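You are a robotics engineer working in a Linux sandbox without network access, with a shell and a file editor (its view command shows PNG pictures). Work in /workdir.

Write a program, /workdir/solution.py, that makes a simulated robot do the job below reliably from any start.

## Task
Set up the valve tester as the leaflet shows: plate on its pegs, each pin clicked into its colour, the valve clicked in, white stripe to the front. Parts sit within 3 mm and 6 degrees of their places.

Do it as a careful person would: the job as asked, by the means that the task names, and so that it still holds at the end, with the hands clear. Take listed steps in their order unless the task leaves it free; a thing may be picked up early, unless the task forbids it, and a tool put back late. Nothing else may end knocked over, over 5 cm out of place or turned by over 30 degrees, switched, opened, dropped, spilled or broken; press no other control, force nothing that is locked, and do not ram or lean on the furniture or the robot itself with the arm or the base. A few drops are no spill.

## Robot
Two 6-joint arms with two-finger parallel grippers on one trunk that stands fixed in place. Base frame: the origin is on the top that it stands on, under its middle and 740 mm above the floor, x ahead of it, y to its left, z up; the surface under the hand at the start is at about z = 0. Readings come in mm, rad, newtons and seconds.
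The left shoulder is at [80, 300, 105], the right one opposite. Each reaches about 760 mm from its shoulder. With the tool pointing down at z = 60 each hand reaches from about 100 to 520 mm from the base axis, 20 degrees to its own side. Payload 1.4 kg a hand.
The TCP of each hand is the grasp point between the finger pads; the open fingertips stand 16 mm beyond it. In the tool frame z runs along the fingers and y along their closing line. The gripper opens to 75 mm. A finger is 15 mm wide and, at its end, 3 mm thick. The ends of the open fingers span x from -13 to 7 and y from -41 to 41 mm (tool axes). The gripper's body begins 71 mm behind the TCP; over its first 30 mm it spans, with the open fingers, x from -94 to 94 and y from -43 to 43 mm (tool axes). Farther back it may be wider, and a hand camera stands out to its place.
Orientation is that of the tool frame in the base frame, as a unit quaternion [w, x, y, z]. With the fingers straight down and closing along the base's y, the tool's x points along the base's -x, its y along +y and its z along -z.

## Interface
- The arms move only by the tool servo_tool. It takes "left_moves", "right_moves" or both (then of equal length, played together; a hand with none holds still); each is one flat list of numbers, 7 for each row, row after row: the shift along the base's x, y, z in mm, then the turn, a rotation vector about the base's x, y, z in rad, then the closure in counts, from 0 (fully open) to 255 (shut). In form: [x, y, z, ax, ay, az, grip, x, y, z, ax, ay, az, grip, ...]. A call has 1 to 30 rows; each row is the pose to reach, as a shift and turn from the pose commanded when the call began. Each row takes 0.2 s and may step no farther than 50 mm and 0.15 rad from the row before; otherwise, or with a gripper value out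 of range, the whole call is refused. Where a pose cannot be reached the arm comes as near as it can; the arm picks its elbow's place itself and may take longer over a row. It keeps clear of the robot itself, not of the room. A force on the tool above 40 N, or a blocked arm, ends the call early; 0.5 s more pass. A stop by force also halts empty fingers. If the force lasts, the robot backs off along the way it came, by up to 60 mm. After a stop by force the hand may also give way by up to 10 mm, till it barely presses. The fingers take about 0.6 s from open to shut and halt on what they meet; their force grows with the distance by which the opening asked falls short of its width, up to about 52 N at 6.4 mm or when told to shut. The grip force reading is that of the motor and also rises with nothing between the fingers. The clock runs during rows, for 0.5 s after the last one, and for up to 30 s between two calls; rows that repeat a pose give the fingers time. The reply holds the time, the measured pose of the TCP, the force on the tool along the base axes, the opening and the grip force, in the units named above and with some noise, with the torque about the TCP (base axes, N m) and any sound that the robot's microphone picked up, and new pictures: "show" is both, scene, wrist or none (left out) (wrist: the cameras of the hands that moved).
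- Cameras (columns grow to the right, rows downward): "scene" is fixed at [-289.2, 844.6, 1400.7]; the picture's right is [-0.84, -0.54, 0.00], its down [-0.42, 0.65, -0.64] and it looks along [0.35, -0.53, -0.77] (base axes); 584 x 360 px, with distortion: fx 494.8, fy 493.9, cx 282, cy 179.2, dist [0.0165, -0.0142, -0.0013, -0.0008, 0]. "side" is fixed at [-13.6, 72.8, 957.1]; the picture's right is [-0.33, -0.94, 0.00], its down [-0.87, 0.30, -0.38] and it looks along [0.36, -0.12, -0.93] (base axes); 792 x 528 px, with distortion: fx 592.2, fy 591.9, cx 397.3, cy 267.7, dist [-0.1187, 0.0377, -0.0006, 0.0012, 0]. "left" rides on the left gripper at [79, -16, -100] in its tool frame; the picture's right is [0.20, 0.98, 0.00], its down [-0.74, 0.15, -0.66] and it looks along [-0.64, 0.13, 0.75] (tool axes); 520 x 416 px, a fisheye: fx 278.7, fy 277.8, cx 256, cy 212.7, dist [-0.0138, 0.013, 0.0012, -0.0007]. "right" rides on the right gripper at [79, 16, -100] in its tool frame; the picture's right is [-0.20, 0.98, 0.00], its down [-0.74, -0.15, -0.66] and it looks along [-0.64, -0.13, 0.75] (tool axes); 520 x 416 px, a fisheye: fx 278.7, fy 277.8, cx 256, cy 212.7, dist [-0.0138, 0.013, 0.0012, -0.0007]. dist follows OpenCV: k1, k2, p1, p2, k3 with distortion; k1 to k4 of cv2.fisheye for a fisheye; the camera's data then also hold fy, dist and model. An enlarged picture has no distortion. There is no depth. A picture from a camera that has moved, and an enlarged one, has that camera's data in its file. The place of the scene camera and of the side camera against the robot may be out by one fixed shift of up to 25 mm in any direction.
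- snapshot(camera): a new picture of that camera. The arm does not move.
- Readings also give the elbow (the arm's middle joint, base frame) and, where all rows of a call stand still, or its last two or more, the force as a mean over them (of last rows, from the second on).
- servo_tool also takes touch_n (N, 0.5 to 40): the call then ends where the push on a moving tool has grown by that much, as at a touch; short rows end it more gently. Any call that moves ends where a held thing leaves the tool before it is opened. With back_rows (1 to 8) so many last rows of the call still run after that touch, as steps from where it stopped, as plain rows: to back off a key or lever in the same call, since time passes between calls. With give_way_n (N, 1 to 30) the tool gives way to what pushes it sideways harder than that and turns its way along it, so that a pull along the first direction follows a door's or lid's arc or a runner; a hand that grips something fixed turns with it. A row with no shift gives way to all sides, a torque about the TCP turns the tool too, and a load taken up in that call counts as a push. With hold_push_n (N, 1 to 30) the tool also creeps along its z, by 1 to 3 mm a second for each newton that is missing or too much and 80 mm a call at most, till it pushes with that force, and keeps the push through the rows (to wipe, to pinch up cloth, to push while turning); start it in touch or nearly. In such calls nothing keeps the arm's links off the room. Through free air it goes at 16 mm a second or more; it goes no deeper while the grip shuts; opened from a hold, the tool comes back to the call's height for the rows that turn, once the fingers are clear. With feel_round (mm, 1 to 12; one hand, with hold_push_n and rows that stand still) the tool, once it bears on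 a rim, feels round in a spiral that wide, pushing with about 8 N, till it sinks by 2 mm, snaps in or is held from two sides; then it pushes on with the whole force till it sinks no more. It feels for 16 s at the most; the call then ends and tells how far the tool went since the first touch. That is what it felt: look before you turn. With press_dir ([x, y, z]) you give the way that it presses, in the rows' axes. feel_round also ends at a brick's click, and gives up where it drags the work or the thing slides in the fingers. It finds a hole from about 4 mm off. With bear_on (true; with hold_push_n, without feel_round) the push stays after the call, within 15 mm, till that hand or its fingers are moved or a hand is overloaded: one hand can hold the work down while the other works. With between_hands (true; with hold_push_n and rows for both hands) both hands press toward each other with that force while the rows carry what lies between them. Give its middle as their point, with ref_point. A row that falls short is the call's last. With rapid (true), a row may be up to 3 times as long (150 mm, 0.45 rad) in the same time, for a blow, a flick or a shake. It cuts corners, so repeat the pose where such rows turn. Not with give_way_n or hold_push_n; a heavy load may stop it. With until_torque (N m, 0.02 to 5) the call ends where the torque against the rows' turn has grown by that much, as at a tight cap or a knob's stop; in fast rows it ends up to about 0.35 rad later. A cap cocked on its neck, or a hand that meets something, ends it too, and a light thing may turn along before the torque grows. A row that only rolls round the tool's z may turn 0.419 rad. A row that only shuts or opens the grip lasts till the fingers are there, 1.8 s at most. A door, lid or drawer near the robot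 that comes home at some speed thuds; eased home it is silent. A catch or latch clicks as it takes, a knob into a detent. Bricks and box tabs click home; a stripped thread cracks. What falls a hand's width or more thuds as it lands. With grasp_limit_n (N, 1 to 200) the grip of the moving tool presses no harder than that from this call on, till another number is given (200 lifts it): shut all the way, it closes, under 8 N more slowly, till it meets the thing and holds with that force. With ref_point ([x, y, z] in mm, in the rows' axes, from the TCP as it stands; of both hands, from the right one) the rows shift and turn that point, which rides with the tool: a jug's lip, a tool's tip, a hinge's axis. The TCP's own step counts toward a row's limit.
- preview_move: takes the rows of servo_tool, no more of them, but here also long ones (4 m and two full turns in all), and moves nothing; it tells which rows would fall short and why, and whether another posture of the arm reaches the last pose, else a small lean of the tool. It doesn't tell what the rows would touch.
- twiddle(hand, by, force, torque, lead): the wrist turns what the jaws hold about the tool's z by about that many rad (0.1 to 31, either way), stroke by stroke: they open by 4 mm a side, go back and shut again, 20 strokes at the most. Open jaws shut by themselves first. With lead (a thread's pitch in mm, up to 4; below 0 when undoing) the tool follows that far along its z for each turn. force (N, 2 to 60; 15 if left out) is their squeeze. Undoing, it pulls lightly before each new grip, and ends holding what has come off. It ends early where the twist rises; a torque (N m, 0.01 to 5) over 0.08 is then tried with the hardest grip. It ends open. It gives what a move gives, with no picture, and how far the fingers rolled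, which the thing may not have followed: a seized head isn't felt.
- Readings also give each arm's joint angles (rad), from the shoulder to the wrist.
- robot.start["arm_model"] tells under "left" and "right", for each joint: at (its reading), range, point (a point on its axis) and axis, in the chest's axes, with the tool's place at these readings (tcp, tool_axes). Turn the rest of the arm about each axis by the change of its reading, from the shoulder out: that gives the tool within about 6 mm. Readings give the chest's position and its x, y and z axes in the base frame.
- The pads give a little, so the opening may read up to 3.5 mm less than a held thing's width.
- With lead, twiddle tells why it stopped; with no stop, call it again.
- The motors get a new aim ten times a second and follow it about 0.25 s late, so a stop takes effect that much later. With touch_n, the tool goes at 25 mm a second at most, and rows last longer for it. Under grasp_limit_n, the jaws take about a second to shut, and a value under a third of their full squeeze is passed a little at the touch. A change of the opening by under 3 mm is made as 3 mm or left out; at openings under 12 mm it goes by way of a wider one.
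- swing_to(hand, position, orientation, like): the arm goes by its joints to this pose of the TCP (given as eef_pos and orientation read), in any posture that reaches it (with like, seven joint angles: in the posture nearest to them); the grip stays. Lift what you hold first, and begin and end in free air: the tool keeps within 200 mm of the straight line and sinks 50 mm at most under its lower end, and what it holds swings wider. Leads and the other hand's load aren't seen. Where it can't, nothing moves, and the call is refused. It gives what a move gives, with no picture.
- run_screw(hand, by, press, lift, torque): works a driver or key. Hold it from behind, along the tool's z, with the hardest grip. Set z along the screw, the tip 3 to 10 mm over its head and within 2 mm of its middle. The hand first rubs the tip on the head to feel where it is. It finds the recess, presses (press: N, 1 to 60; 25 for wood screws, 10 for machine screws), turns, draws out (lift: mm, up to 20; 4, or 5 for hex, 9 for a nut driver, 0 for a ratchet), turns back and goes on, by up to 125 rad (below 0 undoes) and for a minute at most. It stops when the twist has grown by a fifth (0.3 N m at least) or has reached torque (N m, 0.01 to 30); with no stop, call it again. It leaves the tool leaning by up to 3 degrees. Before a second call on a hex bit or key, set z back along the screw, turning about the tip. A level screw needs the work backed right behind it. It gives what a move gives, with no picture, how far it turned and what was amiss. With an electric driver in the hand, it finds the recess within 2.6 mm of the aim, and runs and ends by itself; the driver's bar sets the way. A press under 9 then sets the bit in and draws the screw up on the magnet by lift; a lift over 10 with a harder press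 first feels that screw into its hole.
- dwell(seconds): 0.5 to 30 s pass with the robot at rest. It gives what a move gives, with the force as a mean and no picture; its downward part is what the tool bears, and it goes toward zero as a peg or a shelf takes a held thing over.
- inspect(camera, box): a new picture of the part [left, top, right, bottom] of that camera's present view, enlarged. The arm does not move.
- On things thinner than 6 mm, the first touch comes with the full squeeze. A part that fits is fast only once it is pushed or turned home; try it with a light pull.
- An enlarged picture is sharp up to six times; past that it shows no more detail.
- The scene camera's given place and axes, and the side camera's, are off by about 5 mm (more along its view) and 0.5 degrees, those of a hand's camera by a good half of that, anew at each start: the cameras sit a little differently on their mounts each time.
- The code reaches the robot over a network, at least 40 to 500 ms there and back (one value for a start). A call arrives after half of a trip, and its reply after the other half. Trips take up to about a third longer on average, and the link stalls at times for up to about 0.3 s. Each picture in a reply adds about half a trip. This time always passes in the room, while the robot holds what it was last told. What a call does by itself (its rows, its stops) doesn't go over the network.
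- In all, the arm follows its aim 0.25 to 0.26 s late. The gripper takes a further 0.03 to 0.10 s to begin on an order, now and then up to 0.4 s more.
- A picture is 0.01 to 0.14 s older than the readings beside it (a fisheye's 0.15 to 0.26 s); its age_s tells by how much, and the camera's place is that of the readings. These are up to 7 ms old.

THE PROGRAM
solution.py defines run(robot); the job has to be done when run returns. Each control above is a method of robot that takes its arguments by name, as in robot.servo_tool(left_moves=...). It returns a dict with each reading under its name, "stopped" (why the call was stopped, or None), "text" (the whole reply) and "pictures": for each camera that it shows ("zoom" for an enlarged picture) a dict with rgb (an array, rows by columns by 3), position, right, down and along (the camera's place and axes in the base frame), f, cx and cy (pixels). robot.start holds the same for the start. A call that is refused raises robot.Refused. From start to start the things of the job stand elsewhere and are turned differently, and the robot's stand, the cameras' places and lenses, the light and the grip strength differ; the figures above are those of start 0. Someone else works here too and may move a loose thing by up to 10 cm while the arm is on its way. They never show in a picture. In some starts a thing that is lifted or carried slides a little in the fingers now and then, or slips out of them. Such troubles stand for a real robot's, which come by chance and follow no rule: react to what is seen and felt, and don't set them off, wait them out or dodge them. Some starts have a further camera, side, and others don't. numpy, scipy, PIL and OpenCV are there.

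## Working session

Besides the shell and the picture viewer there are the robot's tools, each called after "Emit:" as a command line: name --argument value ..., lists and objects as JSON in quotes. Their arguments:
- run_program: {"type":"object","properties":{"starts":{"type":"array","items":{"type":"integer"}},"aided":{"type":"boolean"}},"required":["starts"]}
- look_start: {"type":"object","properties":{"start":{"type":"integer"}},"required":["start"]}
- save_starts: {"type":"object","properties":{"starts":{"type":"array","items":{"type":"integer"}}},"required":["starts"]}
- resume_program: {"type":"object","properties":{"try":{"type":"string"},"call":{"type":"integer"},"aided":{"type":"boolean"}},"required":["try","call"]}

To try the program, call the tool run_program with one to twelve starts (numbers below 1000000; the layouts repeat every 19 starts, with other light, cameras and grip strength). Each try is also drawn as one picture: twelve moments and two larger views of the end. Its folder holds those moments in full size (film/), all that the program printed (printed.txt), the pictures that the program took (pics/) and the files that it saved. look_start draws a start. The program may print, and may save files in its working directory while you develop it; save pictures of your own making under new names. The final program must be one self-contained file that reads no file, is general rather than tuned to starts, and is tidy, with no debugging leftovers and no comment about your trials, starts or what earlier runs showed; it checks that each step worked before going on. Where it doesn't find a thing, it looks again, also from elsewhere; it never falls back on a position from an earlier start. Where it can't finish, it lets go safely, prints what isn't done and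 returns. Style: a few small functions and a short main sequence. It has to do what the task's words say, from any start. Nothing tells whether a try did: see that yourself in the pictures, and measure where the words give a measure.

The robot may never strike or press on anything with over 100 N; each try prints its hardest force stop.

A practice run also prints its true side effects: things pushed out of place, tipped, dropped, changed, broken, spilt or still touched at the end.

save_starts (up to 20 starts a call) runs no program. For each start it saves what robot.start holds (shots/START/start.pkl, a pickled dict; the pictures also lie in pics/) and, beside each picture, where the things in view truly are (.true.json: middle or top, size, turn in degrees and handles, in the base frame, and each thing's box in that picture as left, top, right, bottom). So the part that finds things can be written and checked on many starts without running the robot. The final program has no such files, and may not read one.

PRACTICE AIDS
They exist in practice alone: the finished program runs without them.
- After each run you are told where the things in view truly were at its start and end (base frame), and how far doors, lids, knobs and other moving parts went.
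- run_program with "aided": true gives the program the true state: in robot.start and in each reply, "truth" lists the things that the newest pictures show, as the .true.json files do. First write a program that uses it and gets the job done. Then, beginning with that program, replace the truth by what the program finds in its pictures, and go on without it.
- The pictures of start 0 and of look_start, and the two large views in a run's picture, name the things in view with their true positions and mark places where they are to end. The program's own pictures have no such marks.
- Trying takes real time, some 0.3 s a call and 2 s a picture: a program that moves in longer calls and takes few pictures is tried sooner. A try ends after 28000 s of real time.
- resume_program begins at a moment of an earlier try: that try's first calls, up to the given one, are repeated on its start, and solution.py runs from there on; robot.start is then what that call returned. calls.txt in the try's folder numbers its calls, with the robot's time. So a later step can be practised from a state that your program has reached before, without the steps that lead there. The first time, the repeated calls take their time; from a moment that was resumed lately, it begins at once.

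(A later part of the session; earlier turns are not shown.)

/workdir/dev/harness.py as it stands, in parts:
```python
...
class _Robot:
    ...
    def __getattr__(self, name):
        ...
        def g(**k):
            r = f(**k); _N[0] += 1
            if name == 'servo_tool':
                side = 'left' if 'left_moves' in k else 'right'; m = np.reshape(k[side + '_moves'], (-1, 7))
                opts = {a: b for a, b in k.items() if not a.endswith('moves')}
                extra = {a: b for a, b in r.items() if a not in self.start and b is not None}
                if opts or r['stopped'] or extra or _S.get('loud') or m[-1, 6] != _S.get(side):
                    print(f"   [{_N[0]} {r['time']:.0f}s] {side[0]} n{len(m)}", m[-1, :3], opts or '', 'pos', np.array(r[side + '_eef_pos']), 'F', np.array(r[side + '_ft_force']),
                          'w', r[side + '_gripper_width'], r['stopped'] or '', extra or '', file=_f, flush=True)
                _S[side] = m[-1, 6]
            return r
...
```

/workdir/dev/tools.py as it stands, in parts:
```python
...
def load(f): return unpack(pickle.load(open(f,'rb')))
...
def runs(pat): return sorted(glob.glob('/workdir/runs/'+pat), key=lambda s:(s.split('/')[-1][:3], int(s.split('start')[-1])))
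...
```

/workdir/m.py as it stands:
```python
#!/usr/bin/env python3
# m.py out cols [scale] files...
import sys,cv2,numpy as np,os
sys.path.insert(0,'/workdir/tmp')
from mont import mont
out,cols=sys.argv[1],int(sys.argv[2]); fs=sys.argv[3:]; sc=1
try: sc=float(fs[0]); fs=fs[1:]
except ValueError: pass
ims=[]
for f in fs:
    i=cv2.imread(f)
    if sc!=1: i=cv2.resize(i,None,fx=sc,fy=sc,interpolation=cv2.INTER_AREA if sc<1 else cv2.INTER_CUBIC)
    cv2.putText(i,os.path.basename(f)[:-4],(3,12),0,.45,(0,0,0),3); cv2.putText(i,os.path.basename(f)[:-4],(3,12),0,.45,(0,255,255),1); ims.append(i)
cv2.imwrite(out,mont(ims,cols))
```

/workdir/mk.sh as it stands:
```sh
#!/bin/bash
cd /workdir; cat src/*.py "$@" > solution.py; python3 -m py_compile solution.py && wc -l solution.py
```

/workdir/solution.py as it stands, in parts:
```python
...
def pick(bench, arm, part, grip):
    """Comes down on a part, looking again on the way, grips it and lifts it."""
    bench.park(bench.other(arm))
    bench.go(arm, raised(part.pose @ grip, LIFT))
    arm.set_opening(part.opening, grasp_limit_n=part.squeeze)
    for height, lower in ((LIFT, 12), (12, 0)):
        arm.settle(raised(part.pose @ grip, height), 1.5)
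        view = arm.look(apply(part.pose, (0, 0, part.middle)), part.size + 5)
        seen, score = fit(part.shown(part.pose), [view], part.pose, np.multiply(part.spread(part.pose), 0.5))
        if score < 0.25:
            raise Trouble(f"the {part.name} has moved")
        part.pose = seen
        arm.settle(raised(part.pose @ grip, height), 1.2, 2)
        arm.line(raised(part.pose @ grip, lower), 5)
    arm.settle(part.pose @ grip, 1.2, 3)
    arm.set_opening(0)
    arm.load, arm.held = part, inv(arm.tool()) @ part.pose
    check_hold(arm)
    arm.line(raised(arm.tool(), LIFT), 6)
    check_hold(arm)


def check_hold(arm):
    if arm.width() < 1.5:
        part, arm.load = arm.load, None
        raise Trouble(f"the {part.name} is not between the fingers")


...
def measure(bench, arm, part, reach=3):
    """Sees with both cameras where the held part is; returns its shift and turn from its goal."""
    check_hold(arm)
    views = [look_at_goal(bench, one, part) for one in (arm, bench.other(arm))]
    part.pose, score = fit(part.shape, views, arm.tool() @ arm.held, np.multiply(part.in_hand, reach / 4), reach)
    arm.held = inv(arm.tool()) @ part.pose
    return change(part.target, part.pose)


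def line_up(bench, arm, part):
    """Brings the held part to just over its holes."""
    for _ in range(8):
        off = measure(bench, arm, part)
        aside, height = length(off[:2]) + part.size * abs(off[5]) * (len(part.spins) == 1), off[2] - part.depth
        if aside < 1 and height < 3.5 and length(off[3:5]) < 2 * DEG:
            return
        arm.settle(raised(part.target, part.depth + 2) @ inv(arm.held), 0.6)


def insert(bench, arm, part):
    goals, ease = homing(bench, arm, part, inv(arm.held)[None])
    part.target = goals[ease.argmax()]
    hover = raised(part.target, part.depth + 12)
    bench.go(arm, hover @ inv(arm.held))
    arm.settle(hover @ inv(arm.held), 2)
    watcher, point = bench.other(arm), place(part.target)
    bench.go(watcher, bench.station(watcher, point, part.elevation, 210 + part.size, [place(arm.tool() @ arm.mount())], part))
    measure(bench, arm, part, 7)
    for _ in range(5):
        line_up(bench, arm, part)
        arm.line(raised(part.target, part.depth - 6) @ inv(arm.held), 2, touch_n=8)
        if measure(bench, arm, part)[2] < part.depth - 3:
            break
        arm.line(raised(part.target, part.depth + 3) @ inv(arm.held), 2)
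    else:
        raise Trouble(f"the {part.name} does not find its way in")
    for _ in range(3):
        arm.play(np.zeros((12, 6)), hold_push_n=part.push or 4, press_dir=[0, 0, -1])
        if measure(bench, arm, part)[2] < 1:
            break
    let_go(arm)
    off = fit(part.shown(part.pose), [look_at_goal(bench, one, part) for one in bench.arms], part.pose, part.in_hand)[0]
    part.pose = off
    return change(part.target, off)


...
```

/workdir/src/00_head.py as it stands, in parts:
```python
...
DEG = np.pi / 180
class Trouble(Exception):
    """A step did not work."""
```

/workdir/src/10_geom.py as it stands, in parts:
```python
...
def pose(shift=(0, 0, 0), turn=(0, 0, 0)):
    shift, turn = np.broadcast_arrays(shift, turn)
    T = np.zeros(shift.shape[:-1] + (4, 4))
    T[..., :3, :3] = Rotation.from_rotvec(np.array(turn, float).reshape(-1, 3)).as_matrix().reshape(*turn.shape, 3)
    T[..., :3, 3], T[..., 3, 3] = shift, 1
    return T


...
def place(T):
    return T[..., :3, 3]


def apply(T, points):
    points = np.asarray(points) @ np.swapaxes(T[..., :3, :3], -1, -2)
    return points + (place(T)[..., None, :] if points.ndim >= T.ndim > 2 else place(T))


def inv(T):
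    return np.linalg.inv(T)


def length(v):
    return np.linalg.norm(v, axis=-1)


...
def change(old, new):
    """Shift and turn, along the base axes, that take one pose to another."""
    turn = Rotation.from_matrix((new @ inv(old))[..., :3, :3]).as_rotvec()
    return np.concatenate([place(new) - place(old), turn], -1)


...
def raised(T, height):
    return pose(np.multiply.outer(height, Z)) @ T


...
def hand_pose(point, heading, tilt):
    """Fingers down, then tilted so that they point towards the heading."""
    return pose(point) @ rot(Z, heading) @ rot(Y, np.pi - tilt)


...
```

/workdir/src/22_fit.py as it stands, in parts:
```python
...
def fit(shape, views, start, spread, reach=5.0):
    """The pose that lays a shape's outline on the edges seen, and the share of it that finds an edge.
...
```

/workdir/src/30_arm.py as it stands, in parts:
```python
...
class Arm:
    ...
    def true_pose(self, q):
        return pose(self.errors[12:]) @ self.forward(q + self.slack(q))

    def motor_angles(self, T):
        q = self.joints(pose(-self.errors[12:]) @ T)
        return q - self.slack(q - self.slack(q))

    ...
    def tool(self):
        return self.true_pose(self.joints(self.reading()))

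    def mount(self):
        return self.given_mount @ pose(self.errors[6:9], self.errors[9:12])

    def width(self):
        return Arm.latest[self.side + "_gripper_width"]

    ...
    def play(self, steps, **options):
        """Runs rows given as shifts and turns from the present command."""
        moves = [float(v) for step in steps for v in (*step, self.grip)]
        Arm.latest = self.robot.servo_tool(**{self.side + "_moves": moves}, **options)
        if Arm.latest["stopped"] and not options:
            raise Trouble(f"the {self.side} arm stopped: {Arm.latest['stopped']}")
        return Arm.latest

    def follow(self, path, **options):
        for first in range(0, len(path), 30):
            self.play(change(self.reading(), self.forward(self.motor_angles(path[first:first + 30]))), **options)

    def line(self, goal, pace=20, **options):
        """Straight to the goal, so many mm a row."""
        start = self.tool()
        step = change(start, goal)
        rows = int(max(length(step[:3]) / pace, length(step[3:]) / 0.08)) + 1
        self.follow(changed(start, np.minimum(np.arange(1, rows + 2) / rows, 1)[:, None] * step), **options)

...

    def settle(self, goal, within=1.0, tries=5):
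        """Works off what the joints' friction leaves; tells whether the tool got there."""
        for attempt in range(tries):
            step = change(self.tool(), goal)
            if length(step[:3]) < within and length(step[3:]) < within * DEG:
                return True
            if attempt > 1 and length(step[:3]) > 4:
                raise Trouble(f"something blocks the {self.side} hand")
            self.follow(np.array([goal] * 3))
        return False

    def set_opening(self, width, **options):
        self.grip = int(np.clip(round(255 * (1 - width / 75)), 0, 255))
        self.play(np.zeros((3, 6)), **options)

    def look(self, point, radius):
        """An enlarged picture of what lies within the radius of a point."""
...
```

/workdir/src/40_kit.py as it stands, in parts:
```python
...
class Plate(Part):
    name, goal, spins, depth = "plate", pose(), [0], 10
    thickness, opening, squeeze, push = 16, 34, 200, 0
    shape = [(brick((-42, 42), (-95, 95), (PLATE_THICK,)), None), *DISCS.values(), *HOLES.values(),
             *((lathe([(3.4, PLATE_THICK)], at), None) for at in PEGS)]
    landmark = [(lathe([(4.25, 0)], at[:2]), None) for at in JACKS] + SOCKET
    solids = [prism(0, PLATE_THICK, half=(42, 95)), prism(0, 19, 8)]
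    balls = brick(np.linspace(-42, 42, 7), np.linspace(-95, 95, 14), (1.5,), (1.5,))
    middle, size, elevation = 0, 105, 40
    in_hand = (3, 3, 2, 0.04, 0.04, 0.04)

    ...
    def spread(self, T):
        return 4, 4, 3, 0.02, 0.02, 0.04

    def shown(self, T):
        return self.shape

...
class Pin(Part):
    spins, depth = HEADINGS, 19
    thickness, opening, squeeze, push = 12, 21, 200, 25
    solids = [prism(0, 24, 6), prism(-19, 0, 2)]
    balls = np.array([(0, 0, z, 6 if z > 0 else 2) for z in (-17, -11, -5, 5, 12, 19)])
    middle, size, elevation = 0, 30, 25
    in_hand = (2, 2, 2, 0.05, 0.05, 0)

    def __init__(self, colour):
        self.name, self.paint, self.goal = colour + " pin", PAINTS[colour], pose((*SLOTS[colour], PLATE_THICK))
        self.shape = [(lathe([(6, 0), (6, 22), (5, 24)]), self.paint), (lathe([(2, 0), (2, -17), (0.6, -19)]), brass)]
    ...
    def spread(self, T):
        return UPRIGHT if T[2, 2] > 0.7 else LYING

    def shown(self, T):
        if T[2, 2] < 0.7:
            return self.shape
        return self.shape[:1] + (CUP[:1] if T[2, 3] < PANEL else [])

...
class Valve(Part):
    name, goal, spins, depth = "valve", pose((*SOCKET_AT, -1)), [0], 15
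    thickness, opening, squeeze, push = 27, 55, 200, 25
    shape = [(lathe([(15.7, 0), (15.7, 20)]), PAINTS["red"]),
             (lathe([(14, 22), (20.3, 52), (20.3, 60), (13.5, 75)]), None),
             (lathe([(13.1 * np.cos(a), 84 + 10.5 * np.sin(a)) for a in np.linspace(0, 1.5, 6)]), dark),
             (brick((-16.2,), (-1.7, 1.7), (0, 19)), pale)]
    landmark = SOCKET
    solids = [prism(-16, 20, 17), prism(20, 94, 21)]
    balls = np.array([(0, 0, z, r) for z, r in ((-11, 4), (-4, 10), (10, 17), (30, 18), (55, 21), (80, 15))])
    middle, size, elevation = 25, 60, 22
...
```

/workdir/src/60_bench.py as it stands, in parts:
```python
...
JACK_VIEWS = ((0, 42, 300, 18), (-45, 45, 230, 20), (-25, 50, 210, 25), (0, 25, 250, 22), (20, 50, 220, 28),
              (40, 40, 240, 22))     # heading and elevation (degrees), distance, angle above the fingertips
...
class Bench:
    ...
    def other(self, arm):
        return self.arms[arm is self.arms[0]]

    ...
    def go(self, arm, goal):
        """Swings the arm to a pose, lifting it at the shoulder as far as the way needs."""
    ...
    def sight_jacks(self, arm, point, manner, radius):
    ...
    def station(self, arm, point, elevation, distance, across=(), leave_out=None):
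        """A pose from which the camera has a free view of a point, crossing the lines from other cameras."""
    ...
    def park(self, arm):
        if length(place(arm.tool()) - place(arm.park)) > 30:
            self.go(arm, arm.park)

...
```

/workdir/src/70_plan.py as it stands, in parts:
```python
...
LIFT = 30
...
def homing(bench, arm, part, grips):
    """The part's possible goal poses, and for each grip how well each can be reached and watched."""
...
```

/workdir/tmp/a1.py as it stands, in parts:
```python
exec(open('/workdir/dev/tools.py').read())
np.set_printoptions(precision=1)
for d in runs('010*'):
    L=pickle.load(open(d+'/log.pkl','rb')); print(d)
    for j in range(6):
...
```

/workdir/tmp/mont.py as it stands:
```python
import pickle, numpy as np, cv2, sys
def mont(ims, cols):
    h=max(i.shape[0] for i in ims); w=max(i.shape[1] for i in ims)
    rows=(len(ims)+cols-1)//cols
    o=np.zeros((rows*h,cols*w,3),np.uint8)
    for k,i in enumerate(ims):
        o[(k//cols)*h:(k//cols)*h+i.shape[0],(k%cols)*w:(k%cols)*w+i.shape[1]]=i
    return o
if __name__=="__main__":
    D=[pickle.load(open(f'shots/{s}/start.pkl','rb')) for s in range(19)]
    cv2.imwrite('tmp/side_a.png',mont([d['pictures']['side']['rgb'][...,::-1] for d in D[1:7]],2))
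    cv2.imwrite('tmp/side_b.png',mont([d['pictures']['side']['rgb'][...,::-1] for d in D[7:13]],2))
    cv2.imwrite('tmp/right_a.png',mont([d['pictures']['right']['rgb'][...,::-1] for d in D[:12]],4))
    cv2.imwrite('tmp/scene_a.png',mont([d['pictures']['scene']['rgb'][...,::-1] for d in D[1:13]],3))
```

```bash
cd /workdir; grep -E "fit measure|off|=====|--|TROUBLE" runs/009_start5/out.txt | cut -c1-170 | head -70
```

```text
[41 83s] ===== plate
[49 110s] -- pick
[65 135s] -- insert
[71 149s]   fit measure ['l24 0.30 [-1.2 -1.1 -0.2]', 'r25 0.38 [-1.1  0.3 -0.7]'] 0.86 moved [ 2.1  1.9 -0.6  0.2 -0.1  0.2]
[71 149s]      off [ 2.5  1.5 21.3  0.5 -0.   0. ]
[71 149s] -- line_up
[73 149s]   fit measure ['l26 0.29 [-1.2 -1.  -0.1]', 'r27 0.34 [-1.1  0.3 -0.7]'] 0.86 moved [-0.1 -0.  -0.  -0.  -0.  -0. ]
[73 149s]      off [ 2.4  1.5 21.3  0.5 -0.1 -0. ]
[80 158s]   fit measure ['l28 0.21 [-1.6 -0.8  0.1]', 'r29 0.32 [-1.   0.2 -0.8]'] 0.86 moved [-0.1 -0.3  0.   0.1  0.3 -0.1]
[80 158s]      off [-0.4 -0.6 11.6  0.1  0.3 -0.2]
[83 161s]   fit measure ['l30 0.19 [-0.3 -0.2  0. ]', 'r31 0.34 [-1.1 -0.8 -0.3]'] 0.86 moved [-0.8 -0.8  0.2 -0.1 -0.1 -0.1]
[83 161s]      off [-0.6 -0.5  8.4 -0.   0.1 -0. ]
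[84 164s] -- line_up
[86 164s]   fit measure ['l32 0.19 [-0.7 -0.7  0.1]', 'r33 0.34 [-0.2 -0.4 -1. ]'] 0.85 moved [ 0.2  0.5  0.   0.   0.1 -0.1]
[86 164s]      off [-0.5  0.2  8.7  0.1  0.2 -0.1]
[89 167s]   fit measure ['l34 0.22 [-0.4 -0.3 -0. ]', 'r35 0.34 [-0.6 -0.5 -0.7]'] 0.85 moved [-0.3 -0.4  0.1 -0.1 -0.   0. ]
[89 167s]      off [-0.5 -0.2  8.8  0.1  0.2 -0.1]
[90 170s] -- line_up
[92 170s]   fit measure ['l36 0.20 [-0.4 -0.   0.5]', 'r37 0.33 [-0.2 -0.4 -1. ]'] 0.84 moved [-0.3 -0.2 -0.3  0.   0.1 -0. ]
[92 170s]      off [-0.8  0.1  8.9  0.1  0.3 -0.1]
[99 178s]   fit measure ['l38 0.25 [-1.4 -0.1  0.8]', 'r39 0.32 [-0.3 -0.5 -0.8]'] 0.84 moved [ 0.4  0.3 -0.  -0.   0.1 -0.2]
[99 178s]      off [ 0.4  1.3 11.7  0.2  0.2 -0. ]
[106 185s]   fit measure ['l40 0.23 [-0.8 -1.3 -0.1]', 'r41 0.32 [-0.3 -0.5 -0.9]'] 0.87 moved [ 0.5  0.7  0.1  0.  -0.4  0.2]
[106 185s]      off [ 0.8  1.5 12.   0.1 -0.6  0.4]
[113 193s]   fit measure ['l42 0.21 [-0.3 -1.2 -0.2]', 'r43 0.30 [-0.7 -0.7 -0.4]'] 0.86 moved [-0.4 -0.2  0.2  0.1 -0.1 -0. ]
[113 193s]      off [-0.9  0.8 10.3  0.3  0.1 -0. ]
[118 198s]   fit measure ['l44 0.23 [-1.7 -0.1  0.7]', 'r45 0.33 [-0.5 -0.6 -0.7]'] 0.82 moved [ 0.4 -0.9  0.2 -0.2  0.5 -0.4]
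[118 198s]      off [ 0.  -0.8 11.7 -0.   0.6 -0.4]
[125 206s]   fit measure ['l46 0.27 [-1.8 -1.   0.2]', 'r47 0.33 [-0.5 -0.7 -0.8]'] 0.85 moved [ 0.3  1.  -0.4  0.1 -0.2  0.2]
[125 206s]      off [ 0.9  1.2 11.1  0.3 -0.4  0.6]
[132 214s]   fit measure ['l48 0.18 [-0.6 -1.   0.2]', 'r49 0.32 [ 0.2 -0.4 -1.3]'] 0.86 moved [-0.8  0.1  0.1 -0.  -0.1  0. ]
[132 214s]      off [-2.1  0.1 11.7 -0.   0.1  0. ]
[139 222s]   fit measure ['l50 0.23 [-1.5 -0.1  0.6]', 'r51 0.32 [-0.7 -0.8 -0.5]'] 0.81 moved [ 0.5 -0.9 -0.   0.1  0.2 -0.2]
[139 222s]      off [ 0.8 -0.6 11.   0.3  0.3 -0.3]
[147 232s]   fit measure ['l52 0.27 [-0.8 -1.1 -0. ]', 'r53 0.32 [-0.8 -0.9 -0.4]'] 0.87 moved [ 0.2  1.1 -0.3 -0.2 -0.2  0.1]
[147 232s]      off [ 0.2  0.6  8.2 -0.5 -0.8  0.1]
[148 235s] -- line_up
[150 235s]   fit measure ['l54 0.21 [-0.8 -1.1  0.3]', 'r55 0.32 [-0.5 -0.7 -0.6]'] 0.87 moved [-0.2 -0.5  0.2 -0.  -0.  -0.1]
[150 235s]      off [-1.7  2.6 10.8 -0.1 -0.4  0.2]
[154 239s]   fit measure ['l56 0.22 [-1.7 -0.7  0.2]', 'r57 0.33 [-0.1 -0.6 -1. ]'] 0.84 moved [ 0.3 -0.3  0.1  0.1  0.3 -0.1]
[154 239s]      off [-0.1 -0.6 12.2  0.1  0.4 -0.1]
[157 242s]   fit measure ['l58 0.20 [-0.2 -0.8 -0.2]', 'r59 0.32 [-0.4 -0.8 -0.8]'] 0.86 moved [-1.2  0.1  0.1 -0.  -0.2  0.1]
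[157 242s]      off [-0.7 -0.4  8.4  0.2  0.2  0.1]
[158 244s] -- line_up
[160 244s]   fit measure ['l60 0.23 [-0.3 -0.3  0.1]', 'r61 0.32 [-0.3 -0.7 -0.8]'] 0.85 moved [-0.1 -0.5 -0.  -0.   0.1 -0.2]
[160 244s]      off [-0.5 -0.6  8.5  0.1  0.3 -0.1]
[163 247s]   fit measure ['l62 0.27 [-0.2 -0.2  0. ]', 'r63 0.33 [-0.1 -0.6 -1. ]'] 0.85 moved [ 0.1 -0.1  0.4 -0.   0.   0.1]
[163 247s]      off [ 0.  -0.1  6.6  0.1  0.3  0.1]
[166 252s]   fit measure ['l64 0.28 [-1.1 -0.  -0. ]', 'r65 0.35 [-0.1 -0.5 -0.9]'] 0.81 moved [ 0.4  0.   0.1  0.1  0.3 -0.3]
[166 252s]      off [ 0.7 -0.8 -0.2 -0.1  0.4 -0.2]
[166 252s] -- let_go
[170 256s] ===== blue pin
[179 282s] -- pick
[191 303s] -- insert
[196 313s]   fit measure ['r74 0.99 [0.2 0.4 0.1]', 'l75 0.87 [-1.1 -0.8  0.2]'] 0.14 moved [-0.3 -0.8 -0.2 -0.2 -0.4  0. ]
[196 313s]      off [-0.5 -1.5 29.7 -0.7 -0.3  0.2]
[196 313s] -- line_up
[198 313s]   fit measure ['r76 0.99 [0.1 0.4 0.1]', 'l77 0.88 [-1.1 -0.7  0.2]'] 0.14 moved [-0.1 -0.1 -0.1 -0.  -0.2  0. ]
[198 313s]      off [-0.6 -1.6 29.7 -0.7 -0.5  0.2]
[200 317s] TROUBLE something blocks the right hand
```

```bash
cd /workdir; ls runs/009_start5/o07*; ./m.py tmp/a.png 4 0.7 runs/009_start5/o07[2-9].jpg
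```

```text
runs/009_start5/o070.jpg
runs/009_start5/o071.jpg
runs/009_start5/o072.jpg
runs/009_start5/o073.jpg
runs/009_start5/o074.jpg
runs/009_start5/o075.jpg
runs/009_start5/o076.jpg
runs/009_start5/o077.jpg
```

View /workdir/tmp/a.png

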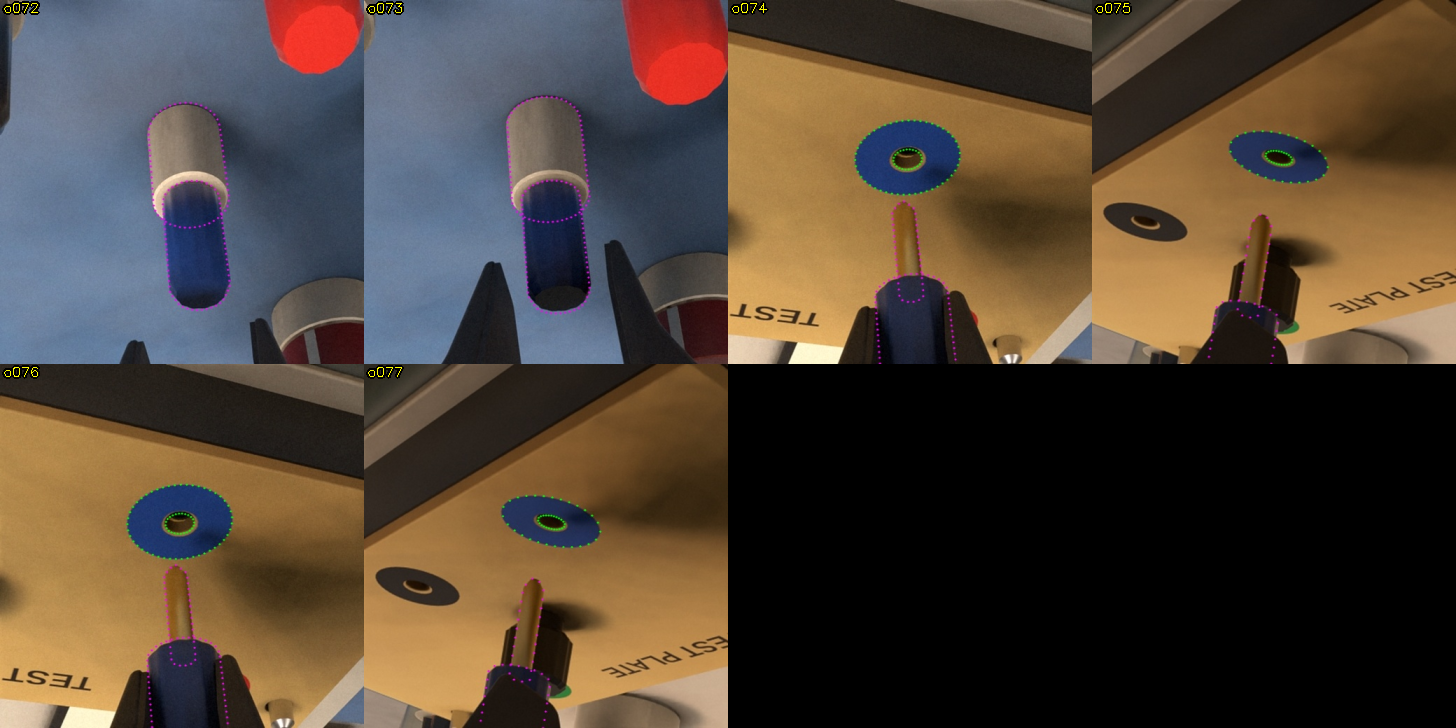

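```bash
cd /workdir; cat > dev/e7.py <<'EOF'

import pickle
def run(robot):
    b = Bench(robot); log = []; arm = b.arms[1]
    for a in b.arms:
        a.line(raised(a.tool(), 25)); b.go(a, a.park)
    b.tester = b.sight_jacks(arm, np.array((300, 0, 95.)), JACK_VIEWS[0], 170)[1]
    rng = np.random.default_rng(1)
    BAND = np.array([10, 18, 14, 14, 12, 12]) / 1000
    for pi, (hd, tilt) in enumerate(((45, 25), (10, 40), (70, 55))):
        G = hand_pose(apply(b.tester, (0, -20, 75)), hd * DEG, tilt * DEG)
        b.go(arm, G)
        for var in 'ABCD':
            for k in range(7):
                goal = pose(np.r_[rng.uniform(-1.5, 1.5, 2), 0]) @ G
                top = raised(goal, 15); qt = arm.motor_angles(top); s = np.sign(qt - arm.motor_angles(goal))
                down = list(raised(goal, np.array([15, 12, 9, 6, 3, 0, 0])))
                if var == 'A': path = [top] + down
                if var == 'B': path = [top, arm.true_pose(qt + 2.5 * BAND * s), arm.true_pose(qt + 2.5 * BAND * s)] + down
                if var == 'C': path = [top] + [arm.true_pose(qt + a * BAND * s) for a in (2.5, -2.2, 1.9, -1.6, 1.3, -1, .7, -.4)] + down
                if var == 'D':
                    qg = arm.motor_angles(goal); s = np.array([1, -1, s[2], s[3], 1, 1])
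                    path = [raised(goal, 5), arm.true_pose(qg + 3 * BAND * s), arm.true_pose(qg + 3 * BAND * s)] + [arm.true_pose(qg + a * BAND * s) for a in (2, 1, 0, 0)]
                if k == 6:
                    arm.follow(np.array(path)); T0 = arm.tool(); Ts = []
                    for i in range(4):
                        arm.play([(0, 0, -2, 0, 0, 0)] * 2); Ts.append(change(T0, arm.tool())[:3])
                    log.append(dict(pi=pi, var=var, more=np.array(Ts)))
                    continue
                arm.follow(np.array(path))
                log.append(dict(pi=pi, var=var, k=k, goal=goal, T=arm.tool()))
        arm.settle = None
        arm.follow(np.array([raised(G, 15)] + list(raised(G, np.array([15, 12, 9, 6, 3, 0, 0]))))); T0 = arm.tool(); Ts = []
        for i in range(3):
            arm.play(np.zeros((1, 6)), hold_push_n=3, press_dir=[0, 0, -1]); Ts.append(change(T0, arm.tool())[:3])
        log.append(dict(pi=pi, var='push', more=np.array(Ts)))
        arm.line(raised(G, 10))
    pickle.dump(log, open('log.pkl', 'wb'))
EOF
./mk.sh dev/e7.py
```

```text
1038 solution.py
```

Emit:
run_program --starts '[5,8]'

```text
start 5: the program ran to its end; ended at 326 s after 156 calls; force stops 0; side effects: none; picture: runs/011_start5/film.png
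truly, at the start (base frame, mm): punched test plate middle [305.0, 271.0, 21.0], turned -162.0 degrees; red pin middle [242.0, -205.0, 34.0], turned -90.0 degrees; blue pin middle [292.0, -230.0, 34.0], turned -90.0 degrees; black pin middle [242.0, -255.0, 34.0], turned -90.0 degrees; green pin middle [242.0, -155.0, 34.0], turned -90.0 degrees; yellow pin middle [292.0, -180.0, 34.0], turned -90.0 degrees; red based valve middle [372.0, -200.0, 67.0], turned -65.0 degrees; card valve tester middle [312.0, 25.0, 58.0], turned -90.0 degrees; blue job board middle [307.0, 25.0, 16.0], turned -90.0 degrees; valve tester leaflet middle [564.0, 32.0, 133.0], turned -88.0 degrees
truly, at the end (base frame, mm): punched test plate middle [305.0, 271.0, 21.0], turned -162.0 degrees; red pin middle [242.0, -205.0, 34.0], turned -90.0 degrees; blue pin middle [292.0, -230.0, 34.0], turned -90.0 degrees; black pin middle [242.0, -255.0, 34.0], turned -90.0 degrees; green pin middle [242.0, -155.0, 34.0], turned -90.0 degrees; yellow pin middle [292.0, -180.0, 34.0], turned -90.0 degrees; red based valve middle [372.0, -200.0, 67.0], turned -65.0 degrees; card valve tester middle [312.0, 25.0, 58.0], turned -90.0 degrees; blue job board middle [307.0, 25.0, 16.0], turned -90.0 degrees; valve tester leaflet middle [564.0, 32.0, 133.0], turned -88.0 degrees

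start 8: the program ran to its end; ended at 326 s after 156 calls; force stops 0; side effects: none; picture: runs/011_start8/film.png
truly, at the start (base frame, mm): punched test plate middle [357.0, 237.0, 21.0], turned -86.0 degrees; red pin middle [292.0, -255.0, 34.0], turned -90.0 degrees; blue pin middle [342.0, -280.0, 34.0], turned -90.0 degrees; black pin middle [292.0, -305.0, 34.0], turned -90.0 degrees; green pin middle [292.0, -205.0, 34.0], turned -90.0 degrees; yellow pin middle [342.0, -230.0, 34.0], turned -90.0 degrees; red based valve middle [422.0, -250.0, 67.0], turned -65.0 degrees; card valve tester middle [362.0, -25.0, 58.0], turned -90.0 degrees; blue job board middle [357.0, -25.0, 16.0], turned -90.0 degrees; valve tester leaflet middle [610.0, -25.0, 133.0], turned -90.0 degrees
truly, at the end (base frame, mm): punched test plate middle [357.0, 237.0, 21.0], turned -86.0 degrees; red pin middle [292.0, -255.0, 34.0], turned -90.0 degrees; blue pin middle [342.0, -280.0, 34.0], turned -90.0 degrees; black pin middle [292.0, -305.0, 34.0], turned -90.0 degrees; green pin middle [292.0, -205.0, 34.0], turned -90.0 degrees; yellow pin middle [342.0, -230.0, 34.0], turned -90.0 degrees; red based valve middle [422.0, -250.0, 67.0], turned -65.0 degrees; card valve tester middle [362.0, -25.0, 58.0], turned -90.0 degrees; blue job board middle [357.0, -25.0, 16.0], turned -90.0 degrees; valve tester leaflet middle [610.0, -25.0, 133.0], turned -90.0 degrees
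```

```bash
cd /workdir; cat > tmp/a2.py <<'EOF'
exec(open('/workdir/dev/tools.py').read())
np.set_printoptions(precision=1)
for d in runs(sys.argv[1]+'*'):
    L=pickle.load(open(d+'/log.pkl','rb')); print(d)
    for pi in range(3):
        for var in ['A','B','C','D','push']:
            S=[l for l in L if l['pi']==pi and l['var']==var]
            E=np.array([change(l['goal'],l['T'])[:3] for l in S if 'goal' in l and l['k']>0]).reshape(-1,3)
            print(pi,var,'rms',np.sqrt((E**2).mean(0)) if len(E) else '', 'more',' '.join(str(m) for m in S[-1]['more']))
EOF
python3 tmp/a2.py 011
```

```text
/workdir/runs/011_start5
0 A rms [0.4 0.6 2.1] more [ 0.1  0.4 -2.3] [-0.5 -0.4 -5.5] [-0.3 -0.1 -7.4] [ -0.6  -0.5 -10.4]
0 B rms [0.6 0.6 0.7] more [ 0.3  0.3 -2. ] [-0.3 -0.2 -5. ] [-0.3  0.4 -6.1] [-1.   0.  -9.4]
0 C rms [0.3 0.4 0.9] more [ 0.7  0.7 -0.7] [ 0.4  0.5 -2.2] [ 0.8  0.8 -4.3] [ 0.4  0.9 -6.7]
0 D rms [0.6 1.7 2.2] more [-0.8 -0.8 -3.4] [-0.5 -0.7 -5.4] [-0.3 -0.3 -6. ] [-0.7 -0.8 -8.9]
0 push rms  more [-0.  -0.2 -2.8] [ 0.2 -0.  -3.8] [ 0.1 -0.5 -6.4]
1 A rms [0.8 0.6 1.8] more [-0.1  0.2 -1.7] [ 0.5  0.6 -2.6] [ 0.5  0.9 -3.9] [ 0.6  0.7 -7.6]
1 B rms [0.6 0.9 1. ] more [ 0.2 -0.2 -2.1] [-0.  -1.3 -3.6] [ 0.3 -0.4 -3.7] [ 0.4 -1.1 -7.4]
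1 C rms [0.7 0.5 0.6] more [-0.4 -0.7 -2.8] [-0.7 -0.  -3.8] [-1.1 -0.1 -6.3] [-1.   0.2 -7.4]
1 D rms [0.9 1.2 1.1] more [-0.   0.2 -2.4] [-0.   0.4 -4.4] [ 0.1  0.3 -6.7] [-0.2 -0.4 -9.9]
1 push rms  more [ 0.1 -0.3 -1.5] [ 0.2 -0.5 -4.4] [ 0.2 -0.2 -5.3]
2 A rms [0.6 0.5 1.3] more [-0.4 -0.5 -2.9] [-0.1 -0.7 -4.2] [-0.4 -0.2 -5.2] [-0.8  0.2 -6.9]
2 B rms [0.6 0.6 1.1] more [ 0.1 -0.  -2.8] [ 0.4  0.2 -4.5] [ 0.2  0.5 -7.1] [ -0.5  -0.4 -10.4]
2 C rms [0.6 0.6 1.7] more [ 0.3  0.2 -1. ] [ 0.6  0.9 -2.2] [ 0.8  1.  -3.4] [ 0.5  0.2 -6. ]
2 D rms [1.1 1.1 0.8] more [ 0. -0. -1.] [ 0.1  0.3 -2.9] [ 0.1  0.2 -4. ] [ 0.5 -0.7 -6.5]
2 push rms  more [ 0.1 -0.  -1.1] [-0.  -0.2 -2.7] [-0.1 -0.4 -4.5]
/workdir/runs/011_start8
0 A rms [0.4 0.5 1.2] more [ 0.3  0.1 -2.3] [ 0.3  0.2 -4.6] [ 0.3  0.7 -6.6] [ 0.5  0.5 -8.5]
0 B rms [0.3 0.2 0.5] more [-0.4 -0.4 -1.7] [ 0.1 -0.3 -3.4] [-0.2 -0.  -5.8] [-0.5 -0.3 -7.5]
0 C rms [0.6 0.3 1.9] more [ 0.2  0.3 -1.1] [ 0.1  0.1 -3.9] [-0.3 -0.3 -6. ] [ 0.   0.1 -7.5]
0 D rms [0.4 0.5 0.4] more [-0.1 -0.4 -1.9] [-0.1 -0.6 -5.2] [ 0.5 -0.2 -7.1] [ 0.2 -0.7 -9.6]
0 push rms  more [-0.3 -0.  -2.1] [ 0.2 -0.  -3. ] [-0.  -0.1 -5.5]
1 A rms [0.2 0.4 0.7] more [-0.3  0.3 -1.7] [-0.   0.4 -3.9] [ 0.1  0.7 -5.9] [-0.1  0.6 -8.6]
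1 B rms [0.2 0.7 0.5] more [ 0.2 -0.1 -1.4] [-0.2  0.2 -3.7] [-0.  -0.1 -6.1] [-0.3 -0.1 -7.2]
1 C rms [0.5 0.7 1.7] more [-0.4 -0.5 -3.1] [-0.4 -0.2 -5. ] [-0.  -0.1 -6.8] [-0.8 -0.4 -9.7]
1 D rms [0.8 0.9 0.3] more [ 0.4  0.3 -0.3] [ 0.4  0.4 -1.4] [ 0.6  0.5 -4.2] [ 0.5  0.4 -7.4]
1 push rms  more [-0.1 -0.  -1.8] [-0.  -0.2 -3.7] [ 0.3  0.6 -4.9]
2 A rms [0.4 0.3 1.9] more [-0.   0.1 -1.5] [-0.   0.3 -3.7] [-0.4 -0.2 -6.1] [-0.4 -0.8 -8. ]
2 B rms [0.5 0.5 0.9] more [-0.2  0.3 -1.4] [-0.3 -0.1 -4. ] [-0.3  0.4 -5.5] [-0.5  0.1 -7.7]
2 C rms [0.6 0.6 0.8] more [ 0.1 -0.5 -1.9] [-0.2 -0.5 -4.1] [ 0.1 -0.4 -5.9] [-0.3 -0.6 -7.8]
2 D rms [0.2 0.5 0.7] more [-0.2 -0.5 -2.9] [ 0.1  0.1 -4.1] [ 0.1 -0.2 -6.7] [ 0.3 -0.2 -7.9]
2 push rms  more [ 0.2 -0.1 -1.4] [ 0.2 -0.  -2.5] [ 0.1 -0.2 -4.4]
```

```bash
cd /workdir; python3 - <<'EOF'
import re
p='src/30_arm.py'; s=open(p).read()
a=s.index('    def settle('); b=s.index('    def set_opening')
s=s[:a]+'''    def lower(self, goal):
        """Comes down to a pose in ever shorter steps, as the joints stick and slip."""
        lead = 0
        while (height := change(goal, self.tool())[2]) > 1:
            stage = raised(goal, max(0.3 * height - 1, 0))
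            self.line(stage, 3 + height / 8)
            lead += change(stage, self.tool())[2]
            if lead > 20:
                raise Trouble(f"something blocks the {self.side} hand")

    def hop(self, goal):
        """Goes up and comes down anew, which frees the joints and so takes the tool over the goal."""
        self.follow(raised(goal, np.array([8, 14, 14, 11, 8, 6, 4, 4])))

    def settle(self, goal, within):
        for _ in range(3):
            self.lower(goal)
            miss = change(self.tool(), goal)
            if length(miss[:2]) < within and miss[2] < 2 and length(miss[3:]) < 2 * DEG:
                return
            self.hop(goal)
        self.lower(goal)

    def press(self, force, rows):
        return self.play(np.zeros((rows, 6)), hold_push_n=force, press_dir=[0, 0, -1])

'''+s[b:]
open(p,'w').write(s)
p='dev/harness.py'; s=open(p).read()
s=s.replace("if a not in self.start and b is not None}","if a not in self.start and b is not None and 'mean force' not in a and 'joints allow' not in a}")
open(p,'w').write(s)
EOF
cat > src/80_skills.py <<'EOF'
# ---------------------------------------------------------------- handling

def pick(bench, arm, part, grip):
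    """Comes down on a part, looking again on the way, grips it and lifts it."""
    bench.park(bench.other(arm))
    bench.go(arm, raised(part.pose @ grip, LIFT + 8))
    arm.set_opening(part.opening, grasp_limit_n=part.squeeze)
    for height in (LIFT - 4, 12):
        arm.settle(raised(part.pose @ grip, height), 1.5)
        view = arm.look(apply(part.pose, (0, 0, part.middle)), part.size + 5)
        seen, score = fit(part.shown(part.pose), [view], part.pose, np.multiply(part.spread(part.pose), 0.5))
        if score < 0.25:
            raise Trouble(f"the {part.name} has moved")
        part.pose = seen
    arm.settle(part.pose @ grip, 1.5)
    arm.set_opening(0)
    arm.load, arm.held = part, inv(arm.tool()) @ part.pose
    check_hold(arm)
    arm.line(raised(arm.tool(), LIFT + 8), 6)
    check_hold(arm)


def check_hold(arm):
    if arm.width() < 1.5:
        part, arm.load = arm.load, None
        raise Trouble(f"the {part.name} is not between the fingers")


def let_go(arm):
    part, arm.load = arm.load, None
    part.pose = arm.tool() @ arm.held
    arm.set_opening(arm.width() + part.opening - part.thickness + 2)
    arm.line(raised(arm.tool(), LIFT + 8), 6)


def lay_down(bench, arm, rest):
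    tool = rest @ inv(arm.held)
    bench.go(arm, raised(tool, LIFT))
    check_hold(arm)
    arm.settle(raised(tool, 3), 2)
    arm.press(3, 4)
    let_go(arm)


def look_at_goal(bench, arm, part):
    """A view of the part and its place, its camera put right by the landmarks there."""
    low, high = place(part.target), apply(part.pose, (0, 0, part.height))
    view = arm.look((low + high) / 2, max(part.size, length(high - low) / 2 + 10))
    seen = fit(part.landmark, [view], bench.tester, (1.5, 1.5, 1.5, 0, 0, 0), 4)[0]
    view.camera = bench.tester @ inv(seen) @ view.camera
    return view


def measure(bench, arm, part, reach=3):
    """Sees with both cameras where the held part is; returns its shift and turn from its goal."""
    check_hold(arm)
    part.pose = arm.tool() @ arm.held
    views = [look_at_goal(bench, one, part) for one in (arm, bench.other(arm))]
    part.pose, score = fit(part.shape, views, part.pose, np.multiply(part.in_hand, reach / 4), reach)
    arm.held = inv(arm.tool()) @ part.pose
    return change(part.target, part.pose)


def line_up(bench, arm, part):
    """Brings the held part to just over its holes."""
    for _ in range(6):
        arm.lower(raised(part.target, part.depth + 3) @ inv(arm.held))
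        off = measure(bench, arm, part)
        aside = length(off[:2]) + part.size * abs(off[5]) * (len(part.spins) == 1)
        if aside < 1.1 and length(off[3:5]) < 2 * DEG or off[2] < part.depth - 3:
            return
        arm.hop(raised(part.target, part.depth + 3) @ inv(arm.held))


def insert(bench, arm, part):
    goals, ease = homing(bench, arm, part, inv(arm.held)[None])
    part.target = goals[ease.argmax()]
    bench.go(arm, raised(part.target, part.depth + 24) @ inv(arm.held))
    watcher, point = bench.other(arm), place(part.target)
    bench.go(watcher, bench.station(watcher, point, part.elevation, 210 + part.size, [place(arm.tool() @ arm.mount())], part))
    arm.lower(raised(part.target, part.depth + 12) @ inv(arm.held))
    measure(bench, arm, part, 7)
    for _ in range(5):
        line_up(bench, arm, part)
        arm.press(4, 10)
        if measure(bench, arm, part)[2] < part.depth - 3:
            break
        arm.line(raised(part.target, part.depth + 15) @ inv(arm.held), 4)
    else:
        raise Trouble(f"the {part.name} does not find its way in")
    for force in part.pushes:
        arm.press(force, 10)
        measure(bench, arm, part)
    let_go(arm)
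    off = fit(part.shown(part.pose), [look_at_goal(bench, one, part) for one in bench.arms], part.pose, part.in_hand)[0]
    part.pose = off
    return change(part.target, off)


EOF
python3 - <<'EOF'
p='/workdir/src/40_kit.py'; s=open(p).read()
s=s.replace("thickness, opening, squeeze, push = 16, 34, 200, 0","thickness, opening, squeeze, pushes, height = 16, 34, 200, [4], 19")
s=s.replace("thickness, opening, squeeze, push = 12, 21, 200, 25","thickness, opening, squeeze, pushes, height = 12, 21, 200, [4, 8, 12, 16, 22], 24")
s=s.replace("thickness, opening, squeeze, push = 27, 55, 200, 25","thickness, opening, squeeze, pushes, height = 27, 55, 200, [4, 8, 12, 16, 22], 75")
open(p,'w').write(s)
EOF
./mk.sh dev/harness.py
```

```text
1087 solution.py
```

Emit:
run_program --starts '[5,8]'

```text
start 5: the program ran to its end; ended at 580 s after 345 calls; force stops 1, the hardest at 40 N; side effects: none; picture: runs/012_start5/film.png
truly, at the start (base frame, mm): punched test plate middle [305.0, 271.0, 21.0], turned -162.0 degrees; red pin middle [242.0, -205.0, 34.0], turned -90.0 degrees; blue pin middle [292.0, -230.0, 34.0], turned -90.0 degrees; black pin middle [242.0, -255.0, 34.0], turned -90.0 degrees; green pin middle [242.0, -155.0, 34.0], turned -90.0 degrees; yellow pin middle [292.0, -180.0, 34.0], turned -90.0 degrees; red based valve middle [372.0, -200.0, 67.0], turned -65.0 degrees; card valve tester middle [312.0, 25.0, 58.0], turned -90.0 degrees; blue job board middle [307.0, 25.0, 16.0], turned -90.0 degrees; valve tester leaflet middle [564.0, 32.0, 133.0], turned -88.0 degrees
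truly, at the end (base frame, mm): punched test plate middle [275.0, 26.0, 105.0], turned -90.0 degrees; red pin middle [301.0, 91.0, 101.0], turned -5.0 degrees; blue pin middle [249.0, 65.0, 106.0], turned -32.0 degrees; black pin middle [242.0, -254.0, 34.0], turned -90.0 degrees; green pin middle [301.0, -13.0, 101.0], turned -122.0 degrees; yellow pin middle [248.0, -39.0, 106.0], turned -1.0 degrees; red based valve middle [372.0, -199.0, 67.0], turned -65.0 degrees; card valve tester middle [313.0, 26.0, 58.0], turned -90.0 degrees; blue job board middle [307.0, 26.0, 16.0], turned -90.0 degrees; valve tester leaflet middle [564.0, 32.0, 133.0], turned -88.0 degrees

start 8: the program ran to its end; ended at 267 s after 156 calls; force stops 0; side effects: vtester blue is still touched; picture: runs/012_start8/film.png
truly, at the start (base frame, mm): punched test plate middle [357.0, 237.0, 21.0], turned -86.0 degrees; red pin middle [292.0, -255.0, 34.0], turned -90.0 degrees; blue pin middle [342.0, -280.0, 34.0], turned -90.0 degrees; black pin middle [292.0, -305.0, 34.0], turned -90.0 degrees; green pin middle [292.0, -205.0, 34.0], turned -90.0 degrees; yellow pin middle [342.0, -230.0, 34.0], turned -90.0 degrees; red based valve middle [422.0, -250.0, 67.0], turned -65.0 degrees; card valve tester middle [362.0, -25.0, 58.0], turned -90.0 degrees; blue job board middle [357.0, -25.0, 16.0], turned -90.0 degrees; valve tester leaflet middle [610.0, -25.0, 133.0], turned -90.0 degrees
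truly, at the end (base frame, mm): punched test plate middle [324.0, -25.0, 105.0], turned -90.0 degrees; red pin middle [292.0, -255.0, 34.0], turned -90.0 degrees; blue pin middle [297.0, 12.0, 127.0], turned -1.0 degrees; black pin middle [292.0, -305.0, 34.0], turned -90.0 degrees; green pin middle [292.0, -205.0, 34.0], turned -90.0 degrees; yellow pin middle [342.0, -230.0, 34.0], turned -90.0 degrees; red based valve middle [422.0, -250.0, 67.0], turned -65.0 degrees; card valve tester middle [362.0, -25.0, 58.0], turned -90.0 degrees; blue job board middle [357.0, -25.0, 16.0], turned -90.0 degrees; valve tester leaflet middle [610.0, -25.0, 133.0], turned -90.0 degrees
```

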